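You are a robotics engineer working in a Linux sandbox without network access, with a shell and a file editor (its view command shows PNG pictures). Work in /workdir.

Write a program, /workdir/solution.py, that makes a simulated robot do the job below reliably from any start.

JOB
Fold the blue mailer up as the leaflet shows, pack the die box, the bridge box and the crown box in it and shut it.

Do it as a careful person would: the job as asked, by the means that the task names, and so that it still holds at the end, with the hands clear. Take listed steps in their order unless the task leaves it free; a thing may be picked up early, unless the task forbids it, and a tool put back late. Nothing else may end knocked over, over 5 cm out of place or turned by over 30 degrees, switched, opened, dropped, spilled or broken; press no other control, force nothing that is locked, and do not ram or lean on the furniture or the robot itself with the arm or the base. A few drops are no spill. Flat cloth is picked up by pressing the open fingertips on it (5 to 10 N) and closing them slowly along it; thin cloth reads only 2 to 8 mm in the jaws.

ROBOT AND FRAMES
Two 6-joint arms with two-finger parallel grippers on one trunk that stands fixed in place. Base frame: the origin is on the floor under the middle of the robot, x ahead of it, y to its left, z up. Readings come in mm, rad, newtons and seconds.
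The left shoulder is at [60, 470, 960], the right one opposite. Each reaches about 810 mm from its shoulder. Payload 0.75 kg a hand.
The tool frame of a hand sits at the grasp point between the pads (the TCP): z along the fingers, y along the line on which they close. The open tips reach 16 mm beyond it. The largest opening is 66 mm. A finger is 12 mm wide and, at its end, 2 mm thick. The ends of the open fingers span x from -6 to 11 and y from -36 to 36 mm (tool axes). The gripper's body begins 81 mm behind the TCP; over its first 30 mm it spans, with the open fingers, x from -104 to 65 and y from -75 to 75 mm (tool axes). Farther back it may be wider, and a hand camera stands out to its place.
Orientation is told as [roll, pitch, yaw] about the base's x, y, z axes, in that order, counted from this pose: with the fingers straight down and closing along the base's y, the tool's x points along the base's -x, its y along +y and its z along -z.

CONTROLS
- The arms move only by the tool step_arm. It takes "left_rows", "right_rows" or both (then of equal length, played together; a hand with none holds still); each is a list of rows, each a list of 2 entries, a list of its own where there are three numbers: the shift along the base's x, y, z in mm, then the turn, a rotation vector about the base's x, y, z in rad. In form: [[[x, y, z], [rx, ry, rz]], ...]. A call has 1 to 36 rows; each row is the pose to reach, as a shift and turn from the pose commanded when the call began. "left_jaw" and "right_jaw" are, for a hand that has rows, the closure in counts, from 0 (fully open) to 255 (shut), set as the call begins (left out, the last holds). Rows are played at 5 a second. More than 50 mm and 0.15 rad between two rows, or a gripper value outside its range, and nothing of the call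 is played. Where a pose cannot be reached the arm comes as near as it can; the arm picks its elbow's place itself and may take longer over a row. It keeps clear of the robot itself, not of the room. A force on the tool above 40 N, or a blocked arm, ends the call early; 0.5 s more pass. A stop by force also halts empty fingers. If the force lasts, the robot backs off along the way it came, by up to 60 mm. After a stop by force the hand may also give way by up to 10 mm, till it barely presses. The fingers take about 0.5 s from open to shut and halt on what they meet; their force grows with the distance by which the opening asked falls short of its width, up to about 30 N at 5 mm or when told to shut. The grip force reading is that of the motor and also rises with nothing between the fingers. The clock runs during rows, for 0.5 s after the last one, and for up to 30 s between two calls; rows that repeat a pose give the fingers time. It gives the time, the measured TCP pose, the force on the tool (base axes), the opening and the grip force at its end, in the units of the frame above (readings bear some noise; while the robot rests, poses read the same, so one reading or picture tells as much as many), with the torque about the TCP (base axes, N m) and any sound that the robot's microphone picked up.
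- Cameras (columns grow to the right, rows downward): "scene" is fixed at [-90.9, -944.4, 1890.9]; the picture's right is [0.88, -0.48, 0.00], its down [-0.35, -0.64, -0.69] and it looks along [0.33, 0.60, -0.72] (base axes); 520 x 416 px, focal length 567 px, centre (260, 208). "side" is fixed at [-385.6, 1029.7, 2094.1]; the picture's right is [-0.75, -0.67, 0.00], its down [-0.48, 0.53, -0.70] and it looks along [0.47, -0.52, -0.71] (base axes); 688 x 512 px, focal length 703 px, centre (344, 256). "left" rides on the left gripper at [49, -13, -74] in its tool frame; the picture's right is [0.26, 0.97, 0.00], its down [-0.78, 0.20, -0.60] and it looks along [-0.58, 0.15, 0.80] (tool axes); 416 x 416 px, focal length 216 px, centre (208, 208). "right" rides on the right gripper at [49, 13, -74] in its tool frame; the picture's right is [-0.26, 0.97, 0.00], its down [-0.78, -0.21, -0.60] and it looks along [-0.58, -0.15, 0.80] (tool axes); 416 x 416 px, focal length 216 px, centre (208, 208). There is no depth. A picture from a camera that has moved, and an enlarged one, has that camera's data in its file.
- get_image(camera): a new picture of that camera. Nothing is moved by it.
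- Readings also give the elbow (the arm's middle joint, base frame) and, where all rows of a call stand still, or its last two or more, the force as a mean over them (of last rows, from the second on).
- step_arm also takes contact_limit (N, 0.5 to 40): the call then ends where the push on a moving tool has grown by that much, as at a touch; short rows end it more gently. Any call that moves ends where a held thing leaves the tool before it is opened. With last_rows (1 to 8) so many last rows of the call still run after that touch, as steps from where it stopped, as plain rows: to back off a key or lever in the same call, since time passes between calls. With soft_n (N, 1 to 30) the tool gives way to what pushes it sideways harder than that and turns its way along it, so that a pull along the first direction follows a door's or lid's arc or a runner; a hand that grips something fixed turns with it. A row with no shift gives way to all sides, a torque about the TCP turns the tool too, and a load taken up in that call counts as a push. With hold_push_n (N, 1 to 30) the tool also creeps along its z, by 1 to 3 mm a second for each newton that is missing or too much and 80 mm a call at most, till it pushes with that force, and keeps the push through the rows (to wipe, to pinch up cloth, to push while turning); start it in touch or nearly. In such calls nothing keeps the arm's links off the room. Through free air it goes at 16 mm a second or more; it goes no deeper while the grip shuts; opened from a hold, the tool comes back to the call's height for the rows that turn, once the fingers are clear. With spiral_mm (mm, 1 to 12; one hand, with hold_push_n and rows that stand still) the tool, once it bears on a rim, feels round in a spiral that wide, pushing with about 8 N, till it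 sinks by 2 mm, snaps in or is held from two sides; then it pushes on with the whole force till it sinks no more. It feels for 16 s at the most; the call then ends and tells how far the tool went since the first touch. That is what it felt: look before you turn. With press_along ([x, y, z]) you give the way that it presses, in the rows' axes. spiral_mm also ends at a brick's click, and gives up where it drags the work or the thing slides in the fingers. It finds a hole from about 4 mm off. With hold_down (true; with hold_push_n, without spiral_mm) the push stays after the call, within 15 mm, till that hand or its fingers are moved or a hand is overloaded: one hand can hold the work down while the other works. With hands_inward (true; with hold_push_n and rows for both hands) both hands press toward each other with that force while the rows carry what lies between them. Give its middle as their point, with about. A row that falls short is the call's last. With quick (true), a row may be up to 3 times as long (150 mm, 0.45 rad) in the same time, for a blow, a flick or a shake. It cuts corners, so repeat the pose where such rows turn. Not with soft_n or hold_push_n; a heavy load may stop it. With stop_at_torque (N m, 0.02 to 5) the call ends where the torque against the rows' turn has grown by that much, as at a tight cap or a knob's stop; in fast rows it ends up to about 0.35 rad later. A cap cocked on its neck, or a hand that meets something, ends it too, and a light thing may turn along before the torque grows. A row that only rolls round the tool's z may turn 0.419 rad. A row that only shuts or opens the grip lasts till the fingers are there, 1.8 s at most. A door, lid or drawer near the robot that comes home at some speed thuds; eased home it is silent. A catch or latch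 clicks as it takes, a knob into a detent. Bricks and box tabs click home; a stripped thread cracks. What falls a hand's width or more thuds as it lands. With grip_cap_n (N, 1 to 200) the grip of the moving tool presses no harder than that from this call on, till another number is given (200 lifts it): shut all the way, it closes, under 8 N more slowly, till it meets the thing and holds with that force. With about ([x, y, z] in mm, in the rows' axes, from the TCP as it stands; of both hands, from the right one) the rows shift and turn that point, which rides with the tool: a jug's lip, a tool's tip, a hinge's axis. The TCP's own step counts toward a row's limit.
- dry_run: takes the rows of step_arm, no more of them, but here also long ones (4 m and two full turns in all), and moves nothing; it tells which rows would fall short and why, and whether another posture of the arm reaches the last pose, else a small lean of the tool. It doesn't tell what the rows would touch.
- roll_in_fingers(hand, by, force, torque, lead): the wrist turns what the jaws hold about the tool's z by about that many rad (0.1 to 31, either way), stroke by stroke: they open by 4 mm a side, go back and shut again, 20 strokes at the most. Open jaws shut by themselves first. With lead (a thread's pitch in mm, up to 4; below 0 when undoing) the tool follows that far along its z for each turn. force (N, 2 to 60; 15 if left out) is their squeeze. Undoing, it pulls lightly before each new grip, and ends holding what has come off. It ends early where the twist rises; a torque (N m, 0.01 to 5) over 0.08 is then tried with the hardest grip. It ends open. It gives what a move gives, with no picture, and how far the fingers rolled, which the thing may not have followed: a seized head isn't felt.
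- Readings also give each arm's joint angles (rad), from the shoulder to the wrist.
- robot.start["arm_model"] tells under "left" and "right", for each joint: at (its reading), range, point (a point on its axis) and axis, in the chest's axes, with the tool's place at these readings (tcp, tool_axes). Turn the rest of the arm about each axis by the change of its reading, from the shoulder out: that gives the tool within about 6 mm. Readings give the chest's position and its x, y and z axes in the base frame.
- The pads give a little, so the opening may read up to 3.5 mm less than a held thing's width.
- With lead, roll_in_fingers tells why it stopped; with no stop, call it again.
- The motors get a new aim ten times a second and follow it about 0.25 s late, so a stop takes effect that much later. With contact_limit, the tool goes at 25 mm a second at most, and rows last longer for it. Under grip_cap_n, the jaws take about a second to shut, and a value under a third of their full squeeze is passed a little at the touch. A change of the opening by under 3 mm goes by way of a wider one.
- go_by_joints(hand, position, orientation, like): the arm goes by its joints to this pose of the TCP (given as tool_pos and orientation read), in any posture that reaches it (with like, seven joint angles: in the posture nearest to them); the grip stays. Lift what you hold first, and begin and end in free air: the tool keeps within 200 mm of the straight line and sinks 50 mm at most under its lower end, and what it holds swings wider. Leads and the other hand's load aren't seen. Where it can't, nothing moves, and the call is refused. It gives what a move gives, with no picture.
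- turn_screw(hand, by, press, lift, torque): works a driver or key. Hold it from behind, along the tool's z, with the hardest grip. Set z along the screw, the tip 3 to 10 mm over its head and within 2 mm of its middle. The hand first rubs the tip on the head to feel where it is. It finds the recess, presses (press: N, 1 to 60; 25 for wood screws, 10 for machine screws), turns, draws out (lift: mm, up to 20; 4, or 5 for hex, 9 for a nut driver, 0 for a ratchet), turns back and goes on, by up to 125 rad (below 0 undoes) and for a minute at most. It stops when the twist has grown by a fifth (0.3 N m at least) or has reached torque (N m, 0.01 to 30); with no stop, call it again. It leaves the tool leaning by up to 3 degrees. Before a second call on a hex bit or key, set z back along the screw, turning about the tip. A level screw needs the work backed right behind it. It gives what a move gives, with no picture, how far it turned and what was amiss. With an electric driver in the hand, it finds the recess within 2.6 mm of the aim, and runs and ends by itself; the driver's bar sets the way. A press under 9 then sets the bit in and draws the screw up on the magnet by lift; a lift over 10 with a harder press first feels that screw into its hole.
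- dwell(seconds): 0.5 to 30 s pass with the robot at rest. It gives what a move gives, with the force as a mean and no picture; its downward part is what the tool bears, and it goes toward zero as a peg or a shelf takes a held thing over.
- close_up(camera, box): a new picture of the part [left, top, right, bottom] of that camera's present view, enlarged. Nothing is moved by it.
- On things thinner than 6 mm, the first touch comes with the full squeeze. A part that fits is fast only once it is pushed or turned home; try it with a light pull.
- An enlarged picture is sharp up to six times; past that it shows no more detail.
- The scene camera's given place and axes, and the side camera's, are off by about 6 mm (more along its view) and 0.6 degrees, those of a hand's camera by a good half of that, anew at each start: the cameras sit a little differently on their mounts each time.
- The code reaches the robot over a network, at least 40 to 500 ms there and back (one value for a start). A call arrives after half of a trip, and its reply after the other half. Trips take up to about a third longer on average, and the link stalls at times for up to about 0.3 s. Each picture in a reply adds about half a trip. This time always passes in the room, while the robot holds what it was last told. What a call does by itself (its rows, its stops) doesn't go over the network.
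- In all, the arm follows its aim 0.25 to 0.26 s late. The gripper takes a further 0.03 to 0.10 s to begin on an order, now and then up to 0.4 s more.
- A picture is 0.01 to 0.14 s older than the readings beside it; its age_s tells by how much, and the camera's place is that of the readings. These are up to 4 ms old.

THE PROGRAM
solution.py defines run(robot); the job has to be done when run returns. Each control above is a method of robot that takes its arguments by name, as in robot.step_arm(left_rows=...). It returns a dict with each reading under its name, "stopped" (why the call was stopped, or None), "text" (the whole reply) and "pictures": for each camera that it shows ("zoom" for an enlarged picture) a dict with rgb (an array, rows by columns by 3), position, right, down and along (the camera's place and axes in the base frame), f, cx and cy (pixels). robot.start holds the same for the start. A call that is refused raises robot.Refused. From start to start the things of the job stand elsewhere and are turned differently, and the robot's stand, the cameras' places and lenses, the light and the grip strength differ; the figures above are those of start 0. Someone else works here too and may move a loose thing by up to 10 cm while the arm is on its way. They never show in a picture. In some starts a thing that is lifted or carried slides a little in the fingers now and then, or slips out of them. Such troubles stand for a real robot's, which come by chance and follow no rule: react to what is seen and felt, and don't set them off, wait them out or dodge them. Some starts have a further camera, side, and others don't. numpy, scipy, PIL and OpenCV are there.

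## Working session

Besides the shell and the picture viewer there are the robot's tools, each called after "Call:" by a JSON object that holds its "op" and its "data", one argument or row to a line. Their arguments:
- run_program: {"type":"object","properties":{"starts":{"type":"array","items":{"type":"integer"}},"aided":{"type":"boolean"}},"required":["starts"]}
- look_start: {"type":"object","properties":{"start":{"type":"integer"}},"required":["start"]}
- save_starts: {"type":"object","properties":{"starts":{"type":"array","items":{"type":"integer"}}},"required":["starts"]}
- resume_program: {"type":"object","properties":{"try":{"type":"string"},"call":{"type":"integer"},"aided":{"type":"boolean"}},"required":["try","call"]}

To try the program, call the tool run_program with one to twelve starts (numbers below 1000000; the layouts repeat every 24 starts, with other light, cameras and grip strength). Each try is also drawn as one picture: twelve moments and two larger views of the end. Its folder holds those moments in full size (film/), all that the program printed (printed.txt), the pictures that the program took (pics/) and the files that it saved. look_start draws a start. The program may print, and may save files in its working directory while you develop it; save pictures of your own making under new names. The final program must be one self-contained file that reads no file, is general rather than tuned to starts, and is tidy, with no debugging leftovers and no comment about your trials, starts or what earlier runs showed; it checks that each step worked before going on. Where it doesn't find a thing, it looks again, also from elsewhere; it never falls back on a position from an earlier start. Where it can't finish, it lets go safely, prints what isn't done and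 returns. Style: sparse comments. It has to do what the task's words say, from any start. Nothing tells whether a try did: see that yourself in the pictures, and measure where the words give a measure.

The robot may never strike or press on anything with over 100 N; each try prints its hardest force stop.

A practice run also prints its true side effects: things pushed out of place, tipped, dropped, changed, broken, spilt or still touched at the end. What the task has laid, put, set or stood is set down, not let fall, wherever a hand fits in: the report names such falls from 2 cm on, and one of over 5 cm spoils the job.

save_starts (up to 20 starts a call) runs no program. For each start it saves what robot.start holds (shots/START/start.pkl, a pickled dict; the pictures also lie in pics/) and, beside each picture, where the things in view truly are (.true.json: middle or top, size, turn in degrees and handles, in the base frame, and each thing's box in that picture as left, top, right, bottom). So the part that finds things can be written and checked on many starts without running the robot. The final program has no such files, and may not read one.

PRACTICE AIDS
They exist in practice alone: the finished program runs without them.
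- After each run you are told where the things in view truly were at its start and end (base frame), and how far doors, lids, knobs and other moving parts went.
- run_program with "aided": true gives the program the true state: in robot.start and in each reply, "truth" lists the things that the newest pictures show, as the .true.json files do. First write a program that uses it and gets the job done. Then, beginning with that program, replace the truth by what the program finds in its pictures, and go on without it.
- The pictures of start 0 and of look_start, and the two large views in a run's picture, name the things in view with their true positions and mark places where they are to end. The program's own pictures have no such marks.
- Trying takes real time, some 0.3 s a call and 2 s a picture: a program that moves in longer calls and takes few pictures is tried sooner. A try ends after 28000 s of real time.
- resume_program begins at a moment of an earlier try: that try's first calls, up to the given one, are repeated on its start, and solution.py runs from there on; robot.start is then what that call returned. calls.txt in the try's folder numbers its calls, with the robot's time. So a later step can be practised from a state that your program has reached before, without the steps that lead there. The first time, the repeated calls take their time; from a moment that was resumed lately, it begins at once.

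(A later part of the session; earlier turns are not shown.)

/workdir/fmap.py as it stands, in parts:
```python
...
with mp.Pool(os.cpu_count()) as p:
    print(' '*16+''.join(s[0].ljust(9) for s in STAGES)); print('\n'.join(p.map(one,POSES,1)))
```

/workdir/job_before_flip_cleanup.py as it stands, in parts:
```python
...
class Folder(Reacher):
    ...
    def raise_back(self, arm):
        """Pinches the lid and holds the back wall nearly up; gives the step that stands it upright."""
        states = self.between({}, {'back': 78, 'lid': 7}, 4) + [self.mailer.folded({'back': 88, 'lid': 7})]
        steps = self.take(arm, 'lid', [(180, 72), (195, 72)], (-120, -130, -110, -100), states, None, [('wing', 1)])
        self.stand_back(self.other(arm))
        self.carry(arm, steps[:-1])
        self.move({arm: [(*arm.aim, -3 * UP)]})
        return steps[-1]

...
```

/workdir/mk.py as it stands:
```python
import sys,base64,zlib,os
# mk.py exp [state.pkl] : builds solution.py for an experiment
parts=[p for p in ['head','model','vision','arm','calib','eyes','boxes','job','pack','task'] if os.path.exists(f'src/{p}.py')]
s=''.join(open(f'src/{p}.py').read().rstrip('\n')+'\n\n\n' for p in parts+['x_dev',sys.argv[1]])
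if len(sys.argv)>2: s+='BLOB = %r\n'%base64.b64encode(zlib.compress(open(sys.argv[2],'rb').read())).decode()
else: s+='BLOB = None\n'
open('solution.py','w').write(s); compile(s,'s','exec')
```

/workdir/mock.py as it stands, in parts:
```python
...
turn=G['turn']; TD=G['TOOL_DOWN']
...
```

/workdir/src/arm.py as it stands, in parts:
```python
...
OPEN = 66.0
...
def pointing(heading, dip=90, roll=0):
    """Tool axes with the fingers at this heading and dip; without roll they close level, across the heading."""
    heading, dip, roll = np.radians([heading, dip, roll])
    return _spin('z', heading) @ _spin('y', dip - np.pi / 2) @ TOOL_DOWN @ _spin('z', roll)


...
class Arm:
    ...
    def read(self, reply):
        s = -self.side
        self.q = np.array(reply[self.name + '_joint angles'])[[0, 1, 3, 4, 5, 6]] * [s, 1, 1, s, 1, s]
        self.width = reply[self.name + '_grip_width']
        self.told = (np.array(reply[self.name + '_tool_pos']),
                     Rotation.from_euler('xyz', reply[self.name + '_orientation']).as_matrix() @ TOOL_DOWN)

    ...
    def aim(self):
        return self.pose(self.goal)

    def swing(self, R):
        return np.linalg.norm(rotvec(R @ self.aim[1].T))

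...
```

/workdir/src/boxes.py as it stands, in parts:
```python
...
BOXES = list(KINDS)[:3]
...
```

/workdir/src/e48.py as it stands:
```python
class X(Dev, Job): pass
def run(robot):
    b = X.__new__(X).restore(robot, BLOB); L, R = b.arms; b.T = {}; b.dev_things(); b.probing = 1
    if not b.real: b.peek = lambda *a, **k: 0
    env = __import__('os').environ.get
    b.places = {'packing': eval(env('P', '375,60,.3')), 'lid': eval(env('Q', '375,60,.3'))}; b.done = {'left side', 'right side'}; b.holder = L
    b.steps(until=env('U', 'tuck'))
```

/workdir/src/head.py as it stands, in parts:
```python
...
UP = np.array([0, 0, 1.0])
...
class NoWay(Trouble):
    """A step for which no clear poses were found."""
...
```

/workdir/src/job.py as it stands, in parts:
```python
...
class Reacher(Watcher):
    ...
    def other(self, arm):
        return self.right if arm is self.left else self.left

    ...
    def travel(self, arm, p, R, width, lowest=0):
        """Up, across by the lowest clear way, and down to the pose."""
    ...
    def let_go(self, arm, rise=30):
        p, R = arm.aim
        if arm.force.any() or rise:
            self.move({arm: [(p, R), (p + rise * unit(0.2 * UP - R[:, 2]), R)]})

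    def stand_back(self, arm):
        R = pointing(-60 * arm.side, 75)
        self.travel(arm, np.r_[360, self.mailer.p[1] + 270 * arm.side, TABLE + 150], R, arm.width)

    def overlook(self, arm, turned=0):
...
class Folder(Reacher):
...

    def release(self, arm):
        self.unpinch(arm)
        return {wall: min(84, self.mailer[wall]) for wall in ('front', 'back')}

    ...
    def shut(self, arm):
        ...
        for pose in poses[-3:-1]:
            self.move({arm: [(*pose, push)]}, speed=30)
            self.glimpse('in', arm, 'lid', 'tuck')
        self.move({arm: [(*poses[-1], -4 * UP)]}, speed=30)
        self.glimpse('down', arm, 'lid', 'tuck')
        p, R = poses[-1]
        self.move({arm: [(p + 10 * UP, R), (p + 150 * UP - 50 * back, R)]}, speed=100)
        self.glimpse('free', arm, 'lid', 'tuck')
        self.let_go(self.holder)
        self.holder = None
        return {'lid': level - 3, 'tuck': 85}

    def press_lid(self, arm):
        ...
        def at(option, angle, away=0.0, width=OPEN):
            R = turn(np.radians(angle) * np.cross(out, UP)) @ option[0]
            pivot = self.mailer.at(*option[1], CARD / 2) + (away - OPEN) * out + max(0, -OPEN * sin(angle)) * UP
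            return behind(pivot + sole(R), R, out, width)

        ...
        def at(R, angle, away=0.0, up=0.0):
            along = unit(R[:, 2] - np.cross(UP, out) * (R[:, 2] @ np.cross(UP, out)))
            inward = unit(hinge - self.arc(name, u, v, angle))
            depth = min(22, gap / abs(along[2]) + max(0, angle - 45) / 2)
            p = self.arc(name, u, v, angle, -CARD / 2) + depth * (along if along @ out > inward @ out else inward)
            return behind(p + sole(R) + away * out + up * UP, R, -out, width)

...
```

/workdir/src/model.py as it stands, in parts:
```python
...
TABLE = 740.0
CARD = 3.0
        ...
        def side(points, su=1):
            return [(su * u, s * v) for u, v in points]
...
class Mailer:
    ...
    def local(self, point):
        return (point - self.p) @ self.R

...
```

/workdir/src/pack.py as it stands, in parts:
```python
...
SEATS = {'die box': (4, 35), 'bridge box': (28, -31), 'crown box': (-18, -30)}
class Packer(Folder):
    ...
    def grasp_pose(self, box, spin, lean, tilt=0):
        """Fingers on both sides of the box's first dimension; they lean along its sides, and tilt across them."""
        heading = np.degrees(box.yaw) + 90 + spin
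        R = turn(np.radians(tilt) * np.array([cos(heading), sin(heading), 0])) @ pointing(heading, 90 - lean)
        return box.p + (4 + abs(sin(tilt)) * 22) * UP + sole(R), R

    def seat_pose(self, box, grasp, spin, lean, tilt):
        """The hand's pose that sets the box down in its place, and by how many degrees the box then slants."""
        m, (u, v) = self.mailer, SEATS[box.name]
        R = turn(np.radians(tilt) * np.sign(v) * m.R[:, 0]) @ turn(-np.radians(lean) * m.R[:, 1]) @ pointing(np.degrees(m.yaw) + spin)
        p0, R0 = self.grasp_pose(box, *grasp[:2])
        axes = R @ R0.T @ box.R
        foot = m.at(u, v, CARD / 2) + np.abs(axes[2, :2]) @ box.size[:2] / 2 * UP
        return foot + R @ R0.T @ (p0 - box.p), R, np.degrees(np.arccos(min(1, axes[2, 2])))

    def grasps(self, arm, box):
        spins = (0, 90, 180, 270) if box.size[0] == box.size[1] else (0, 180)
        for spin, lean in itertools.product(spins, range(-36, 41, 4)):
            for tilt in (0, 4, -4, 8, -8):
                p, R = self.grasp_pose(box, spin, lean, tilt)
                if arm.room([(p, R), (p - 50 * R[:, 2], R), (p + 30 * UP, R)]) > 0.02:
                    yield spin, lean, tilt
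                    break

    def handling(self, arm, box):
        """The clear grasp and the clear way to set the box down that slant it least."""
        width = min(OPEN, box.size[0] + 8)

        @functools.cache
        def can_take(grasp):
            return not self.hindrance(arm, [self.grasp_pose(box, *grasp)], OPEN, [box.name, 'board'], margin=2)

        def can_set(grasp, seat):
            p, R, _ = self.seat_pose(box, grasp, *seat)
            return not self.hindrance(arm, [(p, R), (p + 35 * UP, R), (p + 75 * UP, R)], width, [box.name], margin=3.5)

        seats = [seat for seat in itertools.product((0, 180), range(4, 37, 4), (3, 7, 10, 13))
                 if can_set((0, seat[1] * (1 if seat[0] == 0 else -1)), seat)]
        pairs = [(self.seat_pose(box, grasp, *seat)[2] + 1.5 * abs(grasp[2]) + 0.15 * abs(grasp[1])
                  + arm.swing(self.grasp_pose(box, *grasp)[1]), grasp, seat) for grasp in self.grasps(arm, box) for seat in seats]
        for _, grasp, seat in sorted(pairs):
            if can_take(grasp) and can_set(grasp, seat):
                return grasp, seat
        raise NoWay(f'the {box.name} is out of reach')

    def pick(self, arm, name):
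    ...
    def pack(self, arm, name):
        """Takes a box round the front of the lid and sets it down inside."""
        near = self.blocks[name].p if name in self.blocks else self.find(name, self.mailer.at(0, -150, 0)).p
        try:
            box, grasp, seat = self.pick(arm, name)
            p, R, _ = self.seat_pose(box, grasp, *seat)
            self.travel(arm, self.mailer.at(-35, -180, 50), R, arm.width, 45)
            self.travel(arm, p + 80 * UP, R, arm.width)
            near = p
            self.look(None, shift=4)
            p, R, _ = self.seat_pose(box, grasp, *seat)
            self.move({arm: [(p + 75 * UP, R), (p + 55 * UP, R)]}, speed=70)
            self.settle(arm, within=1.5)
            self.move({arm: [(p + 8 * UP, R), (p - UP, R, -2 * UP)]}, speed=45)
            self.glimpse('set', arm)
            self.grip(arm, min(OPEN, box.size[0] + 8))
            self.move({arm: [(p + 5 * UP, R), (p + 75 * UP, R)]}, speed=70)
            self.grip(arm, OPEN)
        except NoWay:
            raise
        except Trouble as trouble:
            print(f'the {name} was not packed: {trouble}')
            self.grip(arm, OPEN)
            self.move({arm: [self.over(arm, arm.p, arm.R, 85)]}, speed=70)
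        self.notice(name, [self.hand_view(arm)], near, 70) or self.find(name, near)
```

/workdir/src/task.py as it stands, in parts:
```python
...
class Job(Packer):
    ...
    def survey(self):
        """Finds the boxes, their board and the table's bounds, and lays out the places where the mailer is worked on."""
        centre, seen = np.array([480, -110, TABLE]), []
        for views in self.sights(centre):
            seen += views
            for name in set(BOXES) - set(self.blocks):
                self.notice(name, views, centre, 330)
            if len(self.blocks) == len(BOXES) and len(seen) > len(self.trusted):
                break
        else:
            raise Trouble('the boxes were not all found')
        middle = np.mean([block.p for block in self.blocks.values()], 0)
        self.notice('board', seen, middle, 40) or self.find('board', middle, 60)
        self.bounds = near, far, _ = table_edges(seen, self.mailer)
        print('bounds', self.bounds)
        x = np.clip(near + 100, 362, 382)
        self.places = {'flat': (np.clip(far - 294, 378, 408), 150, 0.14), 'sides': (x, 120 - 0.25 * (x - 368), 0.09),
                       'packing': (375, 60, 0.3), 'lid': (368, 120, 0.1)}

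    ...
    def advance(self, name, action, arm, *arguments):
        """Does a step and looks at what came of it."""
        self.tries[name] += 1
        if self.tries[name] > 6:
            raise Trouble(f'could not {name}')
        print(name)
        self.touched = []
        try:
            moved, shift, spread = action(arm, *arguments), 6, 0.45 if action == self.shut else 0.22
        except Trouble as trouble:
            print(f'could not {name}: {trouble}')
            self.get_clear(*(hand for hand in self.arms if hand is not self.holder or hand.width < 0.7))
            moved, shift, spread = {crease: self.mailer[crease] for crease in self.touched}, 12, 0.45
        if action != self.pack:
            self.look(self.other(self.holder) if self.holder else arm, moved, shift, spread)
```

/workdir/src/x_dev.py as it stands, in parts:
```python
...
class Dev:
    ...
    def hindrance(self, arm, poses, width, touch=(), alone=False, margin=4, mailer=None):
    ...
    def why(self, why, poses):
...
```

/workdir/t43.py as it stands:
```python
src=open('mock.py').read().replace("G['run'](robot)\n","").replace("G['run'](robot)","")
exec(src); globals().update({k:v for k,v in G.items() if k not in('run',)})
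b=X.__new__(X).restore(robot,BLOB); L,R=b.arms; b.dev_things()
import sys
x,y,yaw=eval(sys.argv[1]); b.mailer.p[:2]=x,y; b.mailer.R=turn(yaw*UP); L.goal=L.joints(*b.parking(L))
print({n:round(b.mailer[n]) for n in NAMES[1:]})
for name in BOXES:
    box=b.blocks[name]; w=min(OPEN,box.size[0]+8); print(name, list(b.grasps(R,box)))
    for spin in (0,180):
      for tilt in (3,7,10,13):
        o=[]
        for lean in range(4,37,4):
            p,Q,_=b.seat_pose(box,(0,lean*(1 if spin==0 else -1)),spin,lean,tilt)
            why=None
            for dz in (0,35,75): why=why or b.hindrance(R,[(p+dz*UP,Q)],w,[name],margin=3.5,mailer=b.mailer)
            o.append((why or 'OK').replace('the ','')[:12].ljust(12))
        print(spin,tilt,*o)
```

```bash
cd /workdir && sed -i "s/SEATS = .*/SEATS = {'die box': (4, 37), 'bridge box': (28, -30), 'crown box': (-17, -25)}/; s/box.size\[0\] + 8/box.size[0] + 7/g; s/(3, 7, 10, 13)/(3, 8, 12, 15)/" src/pack.py && python mk.py e48 runs/101_start22/state_373.pkl && python - <<'EOF'
s=open('t43.py').read()
s=s.replace("w=min(OPEN,box.size[0]+8); print(name, list(b.grasps(R,box)))","w=min(OPEN,box.size[0]+7); print(name)").replace("(3,7,10,13)","(3,8,12,15)").replace("print({n:","({n:")
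s=s.replace("o.append((why or 'OK').replace('the ','')[:12].ljust(12))","o.append('#' if not why else why.replace('the ','')[0])").replace("        print(spin,tilt,*o)","        print(f'{spin}/{tilt}',''.join(o),end='  ')").replace("print(name)","print('\\n',name[:5].ljust(5),end=' ')")
open('t43.py','w').write(s)
EOF
for P in 385,20,.3 390,30,.5 385,5,.1 390,0,.3 400,10,.5; do echo; echo $P; python t43.py $P; done
```

```text
385,20,.3

 die b 0/3 jbbbffbbb  0/8 bbbbffbbb  0/12 bbbbffbbb  0/15 bbbb#bfbb  180/3 fffffffpp  180/8 ffffffffp  180/12 ####ffffp  180/15 #####ffbp  
 bridg 0/3 bbbbbbbbb  0/8 jbbbbbbbb  0/12 jjbbbbbbb  0/15 jjbbbbbbb  180/3 bbbffffff  180/8 bbbbfffff  180/12 jbbb###ff  180/15 jjbb#####  
 crown 0/3 bbfffffff  0/8 bbfffffff  0/12 bbfffffff  0/15 bbfffffff  180/3 ##ffffppp  180/8 ##ffffppp  180/12 ##ffffppp  180/15 ##fffpppp  
390,30,.5

 die b 0/3 jbbbffbbb  0/8 bbbbffbbb  0/12 bbbbffbbb  0/15 bbbb#bfbb  180/3 jffffffff  180/8 fffffffff  180/12 ####fffff  180/15 #####ffbj  
 bridg 0/3 jbbbbbbbb  0/8 jjbbbbbbb  0/12 jjbbbbbbb  0/15 jjjbbbbbb  180/3 jbbffffff  180/8 jbbbfffff  180/12 jjbb###ff  180/15 jjbb#####  
 crown 0/3 bbfffffff  0/8 bbfffffff  0/12 bbfffffff  0/15 bbfffffff  180/3 ##fffffff  180/8 ##fffffff  180/12 ##fffffff  180/15 ##fffffff  
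385,5,.1

 die b 0/3 bbbbffbbb  0/8 bbbbffbbb  0/12 bbbbffbbb  0/15 bbbb#bfbb  180/3 ffffffffp  180/8 ffffffffp  180/12 ####ffffp  180/15 #####ffbp  
 bridg 0/3 bbbbbbbbb  0/8 bbbbbbbbb  0/12 jbbbbbbbb  0/15 jjbbbbbbb  180/3 bbbffffff  180/8 bbbbfffff  180/12 bbbb###ff  180/15 jbbb#####  
 crown 0/3 bbfffffff  0/8 bbfffffff  0/12 bbfffffff  0/15 bbfffffff  180/3 ##ffffppp  180/8 ##ffffppp  180/12 ##ffffppp  180/15 ##fffpppp  
390,0,.3

 die b 0/3 bbbbffbbb  0/8 bbbbffbbb  0/12 bbbbffbbb  0/15 bbbb#bfbb  180/3 ffffffffp  180/8 fffffffff  180/12 ####fffff  180/15 #####ffbb  
 bridg 0/3 bbbbbbbbb  0/8 bbbbbbbbb  0/12 jbbbbbbbb  0/15 jbbbbbbbb  180/3 bbbffffff  180/8 bbbbfffff  180/12 bbbb###ff  180/15 jbbb#####  
 crown 0/3 bbfffffff  0/8 bbfffffff  0/12 bbfffffff  0/15 bbfffffff  180/3 ##fffffpp  180/8 ##fffffpp  180/12 ##fffffpp  180/15 ##ffffppp  
400,10,.5

 die b 0/3 bbbbffbbb  0/8 bbbbffbbb  0/12 bbbbffbbb  0/15 bbbb#bfbj  180/3 fffffffff  180/8 fffffffff  180/12 ####fffff  180/15 #####ffbj  
 bridg 0/3 bbbbbbbbb  0/8 jbbbbbbbb  0/12 jjbbbbbbb  0/15 jjbbbbbbb  180/3 bbbffffff  180/8 jbbbfffff  180/12 jbbb###ff  180/15 jbbb#####  
 crown 0/3 bbfffffff  0/8 bbfffffff  0/12 bbfffffff  0/15 bbfffffff  180/3 ##fffffff  180/8 ##fffffff  180/12 ##fffffff  180/15 ##fffffff  
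```

```bash
cd /workdir && python - <<'EOF'
s=open('src/pack.py').read()
def rep(a,b):
    global s
    assert a in s,a
    s=s.replace(a,b)
old=s[s.index("    def seat_pose("):s.index("    def grasps(")]
rep(old,'''    def seat_pose(self, box, grasp, lean, tilt):
        """The hand's pose that sets the box down in its place, and by how many degrees the box then slants.

        The hand leans away from the lid, and tilts away from the nearer side."""
        m, (u, v) = self.mailer, SEATS[box.name]
        R = turn(np.radians(tilt) * np.sign(v) * m.R[:, 0]) @ pointing(np.degrees(m.yaw) + 180, 90 + lean)
        p0, R0 = self.grasp_pose(box, *grasp[:2])
        axes = R @ R0.T @ box.R
        foot = m.at(u, v, CARD / 2) + np.abs(axes[2, :2]) @ box.size[:2] / 2 * UP
        return foot + R @ R0.T @ (p0 - box.p), R, np.degrees(np.arccos(min(1, axes[2, 2])))

''')
old=s[s.index("        width = min(OPEN, box.size[0] + 7)\n\n        @functools"):s.index("        raise NoWay(f'the {box.name} is out of reach')")]
rep(old,'''        @functools.cache
        def can_take(grasp):
            return not self.hindrance(arm, [self.grasp_pose(box, *grasp)], OPEN, [box.name, 'board'], margin=2)

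        def can_set(grasp, seat, margin):
            p, R, _ = self.seat_pose(box, grasp, *seat)
            return not self.hindrance(arm, [(p + k * UP, R) for k in (0, 35, 75)], box.size[0] + 7, BOXES, margin=margin)

        grasps = [(1.5 * abs(grasp[2]) + 0.15 * abs(grasp[1]) + arm.swing(self.grasp_pose(box, *grasp)[1]), grasp)
                  for grasp in self.grasps(arm, box)]
        for margin in 3.5, 1.5:
            seats = [seat for seat in itertools.product(range(0, 33, 4), (3, 8, 12, 15)) if can_set((0, -seat[0]), seat, margin)]
            pairs = [(rank + self.seat_pose(box, grasp, *seat)[2], grasp, seat) for rank, grasp in grasps for seat in seats]
            for _, grasp, seat in sorted(pairs):
                if can_take(grasp) and can_set(grasp, seat, margin - 1):
                    return grasp, seat
''')
rep("min(OPEN, box.size[0] + 7)","box.size[0] + 7")
rep("""        try:
            box, grasp, seat = self.pick""","""        if self.mailer.local(self.left.p)[1] < 200:
            self.stand_back(self.left)
        try:
            box, grasp, seat = self.pick""")
open('src/pack.py','w').write(s)
EOF
python mk.py e48 runs/101_start22/state_373.pkl && time P=388,20,.3 Q=388,20,.3 U=zz python mock.py 2>&1 | cut -c1-220
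```

```text
let go of the mailer
  look t 10
bring the mailer to the boxes
  look t 27
pack the die box
   grasp (180, -4, 0) seat (4, 12) slant 12
  look t 46
pack the bridge box
   grasp (180, -20, 0) seat (20, 12) slant 12
  look t 67
pack the crown box
   grasp (180, 0, 0) seat (0, 3) slant 3
  look t 89
steady the mailer from the left
  look t 119
fold the tuck flap
     right z[-0.02, 0.98, -0.17]>[0.17, 0.98, -0.02] x[0.1 0.2 1. ] other at[-61.3  54.   44.3] z[0.1, -0.34, -0.93] x[-0.  -0.9  0.3] gap 104
  look t 146
fold the right wing
     right z[0.47, 0.67, -0.57]>[0.47, 0.67, -0.57] x[-0.3 -0.5 -0.8] other at[-61.3  54.   44.3] z[0.1, -0.34, -0.93] x[-0.  -0.9  0.3] gap 83
  look t 166
let go of the mailer
   MOCK call 454 hands 6 apart
  look t 179
steady the mailer from the right
  look t 192
fold the left wing
     left z[0.62, -0.62, -0.47]>[0.62, -0.62, -0.47] x[-0.3  0.3 -0.9] other at[-61.3 -54.   44.3] z[0.1, 0.34, -0.93] x[-0.   0.9  0.3] gap 66
  look t 213
let go of the mailer
  look t 222
shut the lid
     left z[0.0, -0.28, -0.96]>[-0.05, -0.28, -0.96] x[-0.   1.  -0.3] other at[ -0.  -83.5  66.9] z[0.0, 0.62, -0.79] x[-1. -0. -0.] gap 27
   MOCK call 479 left body near tuck
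   MOCK call 482 left body near tuck
  look t 253
press the lid home
   MOCK call 487 hands 13 apart
   MOCK call 488 hands 21 apart
   MOCK call 489 hands 18 apart
  look t 262
real	0m4.534s
user	0m4.682s
sys	0m0.052s
```

```bash
cd /workdir && python - <<'EOF'
s=open('src/job.py').read()
def rep(a,b):
    global s
    assert a in s,a
    s=s.replace(a,b)
rep("""    def release(self, arm):
""","""    def release(self, arm):
        self.stand_back(self.other(arm))
""")
rep("""        self.let_go(self.holder)
        self.holder = None
""","""        self.let_go(self.holder)
        self.stand_back(self.holder)
        self.holder = None
""")
rep("""        R = pointing(-60 * arm.side, 75)
        self.travel(arm, np.r_[360, self.mailer.p[1] + 270 * arm.side, TABLE + 150], R, arm.width)
""","""        p = np.r_[360, self.mailer.p[1] + 270 * arm.side, TABLE + 150]
        if np.linalg.norm(arm.aim[0] - p) > 20:
            self.travel(arm, p, pointing(-60 * arm.side, 75), arm.width)
""")
open('src/job.py','w').write(s)
s=open('src/pack.py').read()
rep("""        if self.mailer.local(self.left.p)[1] < 200:
            self.stand_back(self.left)
""","""        self.stand_back(self.other(arm))
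""")
open('src/pack.py','w').write(s)
s=open('src/task.py').read()
rep("(375, 60, 0.3), 'lid': (368, 120, 0.1)","(388, 20, 0.3), 'lid': (362, 130, 0.08)")
open('src/task.py','w').write(s)
EOF
sed -i "s/'375,60,.3')), 'lid': eval(env('Q', '375,60,.3'))/'388,20,.3')), 'lid': eval(env('Q', '362,130,.08'))/; s/env('U', 'tuck')/env('U')/" src/e48.py; python mk.py e48 runs/101_start22/state_373.pkl && python mock.py 2>&1 | grep -v "look t" | cut -c1-200
```

```text
let go of the mailer
bring the mailer to the boxes
pack the die box
   grasp (180, -4, 0) seat (4, 12) slant 12
pack the bridge box
   grasp (180, -20, 0) seat (20, 12) slant 12
pack the crown box
   grasp (180, 0, 0) seat (0, 3) slant 3
steady the mailer from the left
fold the tuck flap
     right z[-0.02, 0.98, -0.17]>[0.17, 0.98, -0.02] x[0.1 0.2 1. ] other at[-61.3  54.   44.3] z[0.1, -0.34, -0.93] x[-0.  -0.9  0.3] gap 104
fold the right wing
     right z[0.37, 0.8, -0.47]>[0.37, 0.8, -0.47] x[-0.2 -0.4 -0.9] other at[-61.3  54.   44.3] z[0.1, -0.34, -0.93] x[-0.  -0.9  0.3] gap 102
let go of the mailer
steady the mailer from the right
fold the left wing
     left z[0.47, -0.67, -0.57]>[0.47, -0.67, -0.57] x[-0.3  0.5 -0.8] other at[-61.3 -54.   44.3] z[0.1, 0.34, -0.93] x[-0.   0.9  0.3] gap 83
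let go of the mailer
shut the lid
     left z[0.0, -0.14, -0.99]>[-0.05, -0.14, -0.99] x[-0.  -1.   0.1] other at[ -0.  -83.5  66.9] z[0.0, 0.62, -0.79] x[-1.  0. -0.] gap 42
   MOCK call 478 left body near tuck
   MOCK call 481 left body near tuck
press the lid home
```

Call:
{"op": "resume_program", "data": {
  "try": "104_start22",
  "call": 373,
  "aided": true
}}

```text
start 22: the program ran to its end; ended at 1098 s after 216 calls; force stops 0; side effects: none; picture: runs/107_start22/film.png
truly, at the start (base frame, mm): blue mailer middle [374.0, 163.0, 741.0], turned -80.0 degrees; die box middle [587.0, -188.0, 755.0], turned -87.0 degrees; blue mailer inside top [378.0, 164.0, 743.0], turned -80.0 degrees; bridge box middle [502.0, -183.0, 754.0], turned -94.0 degrees; crown box middle [422.0, -178.0, 754.0], turned -100.0 degrees; blue mailer front wall middle [286.0, 148.0, 741.0], turned to 0.0 degrees (shut 90.0, open 0.0); blue mailer right front ear middle [306.0, 40.0, 741.0], turned to -0.0 degrees (shut 90.0, open 0.0); blue mailer right outer wall middle [395.0, 44.0, 741.0], turned to -0.0 degrees (shut 90.0, open 0.0); blue mailer right wall top middle [401.0, 9.0, 741.0], turned to 0.0 degrees (shut 90.0, open 0.0); blue mailer back wall middle [461.0, 179.0, 741.0], turned to 0.0 degrees (shut 90.0, open 0.0); blue mailer left front ear middle [268.0, 256.0, 741.0], turned to -0.0 degrees (shut 90.0, open 0.0); blue mailer right back ear middle [479.0, 70.0, 741.0], turned to 0.0 degrees (shut 90.0, open 0.0); blue mailer left outer wall middle [353.0, 282.0, 741.0], turned to -0.0 degrees (shut 90.0, open 0.0); blue mailer right inner wall middle [407.0, -26.0, 741.0], turned to 0.0 degrees (shut 90.0, open 0.0); blue mailer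 left wall top middle [346.0, 318.0, 741.0], turned to 0.0 degrees (shut 90.0, open 0.0); blue mailer left back ear middle [441.0, 287.0, 741.0], turned to 0.0 degrees (shut 90.0, open 0.0)
truly, at the end (base frame, mm): blue mailer middle [364.0, 130.0, 741.0], turned -87.0 degrees; die box middle [368.0, 174.0, 753.0], turned -85.0 degrees; blue mailer inside top [368.0, 130.0, 743.0], turned -87.0 degrees; bridge box middle [393.0, 103.0, 752.0], turned 93.0 degrees; crown box middle [346.0, 104.0, 752.0], turned 3.0 degrees; blue mailer left wall top middle [359.0, 215.0, 807.0], turned to 82.6 degrees (shut 90.0, open 0.0); blue mailer lid middle [372.0, 131.0, 804.0], turned to 98.6 degrees (shut 90.0, open 0.0); blue mailer left lid wing middle [369.0, 206.0, 780.0], turned to 93.4 degrees (shut 90.0, open 0.0); blue mailer left inner wall middle [359.0, 212.0, 775.0], turned to 96.7 degrees (shut 90.0, open 0.0); blue mailer left outer wall middle [358.0, 219.0, 774.0], turned to 89.6 degrees (shut 90.0, open 0.0); blue mailer left front ear middle [324.0, 213.0, 775.0], turned to 89.4 degrees (shut 90.0, open 0.0); blue mailer left back ear middle [393.0, 217.0, 775.0], turned to 89.5 degrees (shut 90.0, open 0.0); blue mailer tuck flap middle [314.0, 127.0, 773.0], turned to 80.1 degrees (shut 90.0, open 0.0); blue mailer front wall middle [304.0, 127.0, 773.0], turned to 83.8 degrees (shut 90.0, open 0.0); blue mailer back wall middle [424.0, 134.0, 774.0], turned to 83.8 degrees (shut 90.0, open 0.0); blue mailer right wall top middle [369.0, 45.0, 807.0], turned to 87.0 degrees (shut 90.0, open 0.0)
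truly, parts that move: blue mailer front wall turns from 90 (shut) to 0 (open) degrees: 0 at the start, 0 to 85.6 on the way, 83.8 at the end; blue mailer right front ear turns from 90 (shut) to 0 (open) degrees: -0 at the start, -0 to 89.5 on the way, 89.4 at the end; blue mailer right outer wall turns from 90 (shut) to 0 (open) degrees: -0 at the start, -0 to 89.5 on the way, 89.5 at the end; blue mailer right wall top turns from 90 (shut) to 0 (open) degrees: 0 at the start, 0 to 87.3 on the way, 87 at the end; blue mailer back wall turns from 90 (shut) to 0 (open) degrees: 0 at the start, 0 to 83.8 on the way, 83.8 at the end; blue mailer left front ear turns from 90 (shut) to 0 (open) degrees: -0 at the start, -0 to 89.5 on the way, 89.4 at the end; blue mailer right back ear turns from 90 (shut) to 0 (open) degrees: 0 at the start, 0 to 89.5 on the way, 89.4 at the end; blue mailer left outer wall turns from 90 (shut) to 0 (open) degrees: -0 at the start, -0 to 89.6 on the way, 89.6 at the end
2.0] 171.0 -4.6 83.6
  saw z31 #515 t958 [365.4 132.7] 5.7 e[ 1.4 -0.3 -0.5] -0.3 0.53 lbe=80(89) lt=92(83) rw=90(92)
let go of the mailer
  saw z32 #523 t973 [362.1 133.6] 5.0 e[-0.9 -1.4  0.5] 0.0 0.57 lfe=84(89) lbe=80(89) lt=92(83)
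steady the mailer from the right
  saw z33 #533 t991 [361.2 130.2] 4.8 e[ 0.2 -1.8  0.5] -0.2 0.55 lfe=84(89) lt=92(83)
fold the left wing
     left z[0.47, -0.67, -0.57]>[0.47, -0.67, -0.57] x[-0.3  0.5 -0.8] other at[-60.7 -54.   44.3] z[0.1, 0.34, -0.93] x[-0.   0.9  0.3] gap 83
  pushed #537 at[ 72.4  31.8 119.9] e[-2.8 -0.  -0.7] F[-8.  5.  3.] w0.0 [364.0, 129.0, 741.0] 172.0 -7.5 None
  saw z34 #543 t1012 [363.4 127.5] 3.1 e[-0.6 -1.5 -0.5] 0.1 0.51 lfe=84(89) lw=91(94) lt=92(83)
let go of the mailer
   !! SHORT 545 {'right hand out of reach, approached as far as the arm can': "row 1 (row 1: the arm can't take that pose from this posture; short by 0.0 mm and 0.052 rad)"} [array([-0.2,  1.3,  0.1]), array([-0. ,  0.7,  0.8])] t: 1019.5|left_tool_pos: [357.0, 401.6, 906.0]|left_orientation: [0.015, -0.258, -1.155]|left_ft_force: [-6.1, -1.5, -0.9]|left_mean force: [-5.84, -1.28, -0.87]|left_ft_torque: [0.11, -0.05, 0.1]|left_grip_width: 65.9|left_grasp_force: 0.0|left_joint angles: [0.084, -0.117, 0.0, 2.272, 0.286, 0.867
  saw z35 #551 t1027 [364.1 129.3] 3.6 e[ 1.1 -0.7  0.5] -0.4 0.61 fr=98(84)
shut the lid
     left z[0.0, -0.14, -0.99]>[-0.05, -0.14, -0.99] x[-0.  -1.   0.1] other at[ -0.  -83.5  66.9] z[0.0, 0.62, -0.79] x[-1. -0. -0.] gap 42
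  entry #560 at[-1.6 13.  99.7] e[7.1 3.  2.6] F[-1. -1.  6.] w65.9 [364.0, 129.0, 741.0] 58.3 113.6
  settled #564 at[-7.  10.4 97.2] e[1.7 0.4 0.2] F[-0.  2. -3.] w65.9 [364.0, 129.0, 741.0] 54.5 107.7
  in #566 at[-10.3   9.5  87.8] e[ 3.3 -0.5  1.9] F[ 4. -8. -0.] w65.9 [364.0, 129.0, 741.0] 60.6 109.5
  in #568 at[-12.4  11.2  81.3] e[6.3 1.2 3.8] F[ 2. -2.  1.] w65.9 [364.0, 129.0, 741.0] 64.9 110.3
  down #570 at[-18.3  11.   67.6] e[-1.2  1.  -1.4] F[-7.  6.  4.] w65.8 [364.0, 129.0, 741.0] 96.0 82.2
  free #572 at[-68.1  10.2 218.5] e[-1.   0.2 -0.5] F[ 0.  1. -5.] w65.9 [364.0, 129.0, 741.0] 95.5 82.6
  saw z36 #579 t1081 [363.6 129.8] 3.6 e[-0.4 -0.2  0.5] 0.6 0.46 fr=97(84) li=95 tu=72(83) lfe=84(89) lbe=81(90) lt=93(83)
press the lid home
  press #583 at[-28.    2.   62.8] e[-3.  2. -3.] F[2. 0. 5.] w14.4 [364.0, 130.0, 741.0] 98.6 80.0 83.8 83.8
  saw z37 #589 t1096 [363.9 127.9] 3.2 e[-0.1 -2.1  0.5] 0.2 0.48 fr=97(84) tu=72(80) lfe=84(89) lbe=81(90) lt=93(83)
```

```bash
cd /workdir; head -32 runs/107_start22/printed.txt | cut -c1-200
```

```text
let go of the mailer
  saw z24 #381 t715 [366.1 118.7] 4.0 e[-0.9 -1.3  0.5] -1.0 0.62 lfe=83(90) lbe=80(90) lt=87(83) li=93(97)
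bring the mailer to the boxes
  saw z25 #393 t734 [388.2  19. ] 17.2 e[-0.8 -2.   0.5] 0.2 0.58 lfe=83(90) lbe=80(90) lt=87(83) li=93(97)
pack the die box
  spot die box [ 583.1 -190.3  745. ] -88  e[-3.9 -2.3] -1 z755.0 tilt0
   grasp (180, -4, 0) seat (4, 12) slant 12
  gripped #402 at[ 125.5 -258.1    8.4] e[ 1.2 -0.6  0.6] F[-6. -1.  3.] w48.9 [389.0, 21.0, 741.0]
  saw z26 #409 t759 [389.4  20. ] 17.2 e[ 0.4 -1.   0.5] 0.2 0.60 lfe=83(90) lbe=81(90) lt=86(83) li=93(97)
  set #414 at[ 4.1 36.  12.2] e[ 0.1 -0.1  2.3] F[2. 3. 9.] w48.9 [389.0, 21.0, 741.0]
  spot die box [384.4  56.7 743. ] 108 local[ 6.  36.5] e[-0.6 -1.3] -0 z753.0 tilt0
pack the bridge box
  spot bridge box [ 500.9 -186.4  745. ] -94  e[-1.1 -3.4] -0 z754.0 tilt0
  spot bridge box [ 499.8 -186.3  745. ] -94  e[-2.2 -3.3] -0 z754.0 tilt0
   grasp (0, -16, 0) seat (20, 12) slant 13
  gripped #432 at[  44.6 -228.9    7.7] e[ 0.1  0.8 -1.2] F[-1.  0.  5.] w54.7 [389.0, 21.0, 741.0]
  saw z27 #440 t812 [389.7  20.4] 17.2 e[ 0.7 -0.6  0.5] 0.2 0.67 lt=87(83)
  set #445 at[ 27.6 -29.3  13.8] e[-0.1 -0.4  1. ] F[-6. -4.  8.] w54.7 [389.0, 21.0, 741.0]
  spot bridge box [425.5  -1.4 743. ] 107 local[ 27.8 -31.4] e[ 1.5 -3.4] 0 z752.0 tilt0
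pack the crown box
  spot crown box [ 421.7 -180.3  745. ] -99  e[-0.3 -2.3] 1 z754.0 tilt0
   grasp (90, 0, 0) seat (0, 3) slant 3
  gripped #459 at[ -28.3 -201.5    6.7] e[ 0.2 -0.4 -0.8] F[0. 2. 3.] w38.6 [389.0, 21.0, 741.0]
  saw z28 #466 t854 [389.4  20.3] 17.2 e[ 0.4 -0.7  0.5] 0.2 0.66 lt=88(83)
  set #472 at[-19.  -25.1   5.9] e[-2.  -0.3  0.3] F[-11. -10.   7.] w38.6 [389.0, 21.0, 741.0]
  spot crown box [378.8 -10.  743. ] 17 local[-19.2 -25.8] e[ 0.8 -2. ] 0 z752.0 tilt0
steady the mailer from the left
  saw z29 #490 t898 [362.7 129.5] 4.2 e[ 0.7 -0.5 -0.5] -0.8 0.49 lbe=81(90) lt=91(83) li=97
fold the tuck flap
     right z[-0.01, 0.98, -0.17]>[0.17, 0.98, -0.01] x[0.1 0.2 1. ] other at[-62.3  54.2  44.3] z[0.1, -0.34, -0.93] x[-0.  -0.9  0.3] gap 104
  tuck #497 at[ 49.5 -54.4 176.3] e[-5.1  3.6  1.2] F[ 0. -1.  4.] w1.8 [363.0, 132.0, 741.0] 89.4 1.5 83.6
  saw z30 #505 t934 [363.3 131.9] 4.8 e[ 0.3 -0.1 -0.5] -0.2 0.54 tu=47(44) lbe=80(89) lt=91(83)
```

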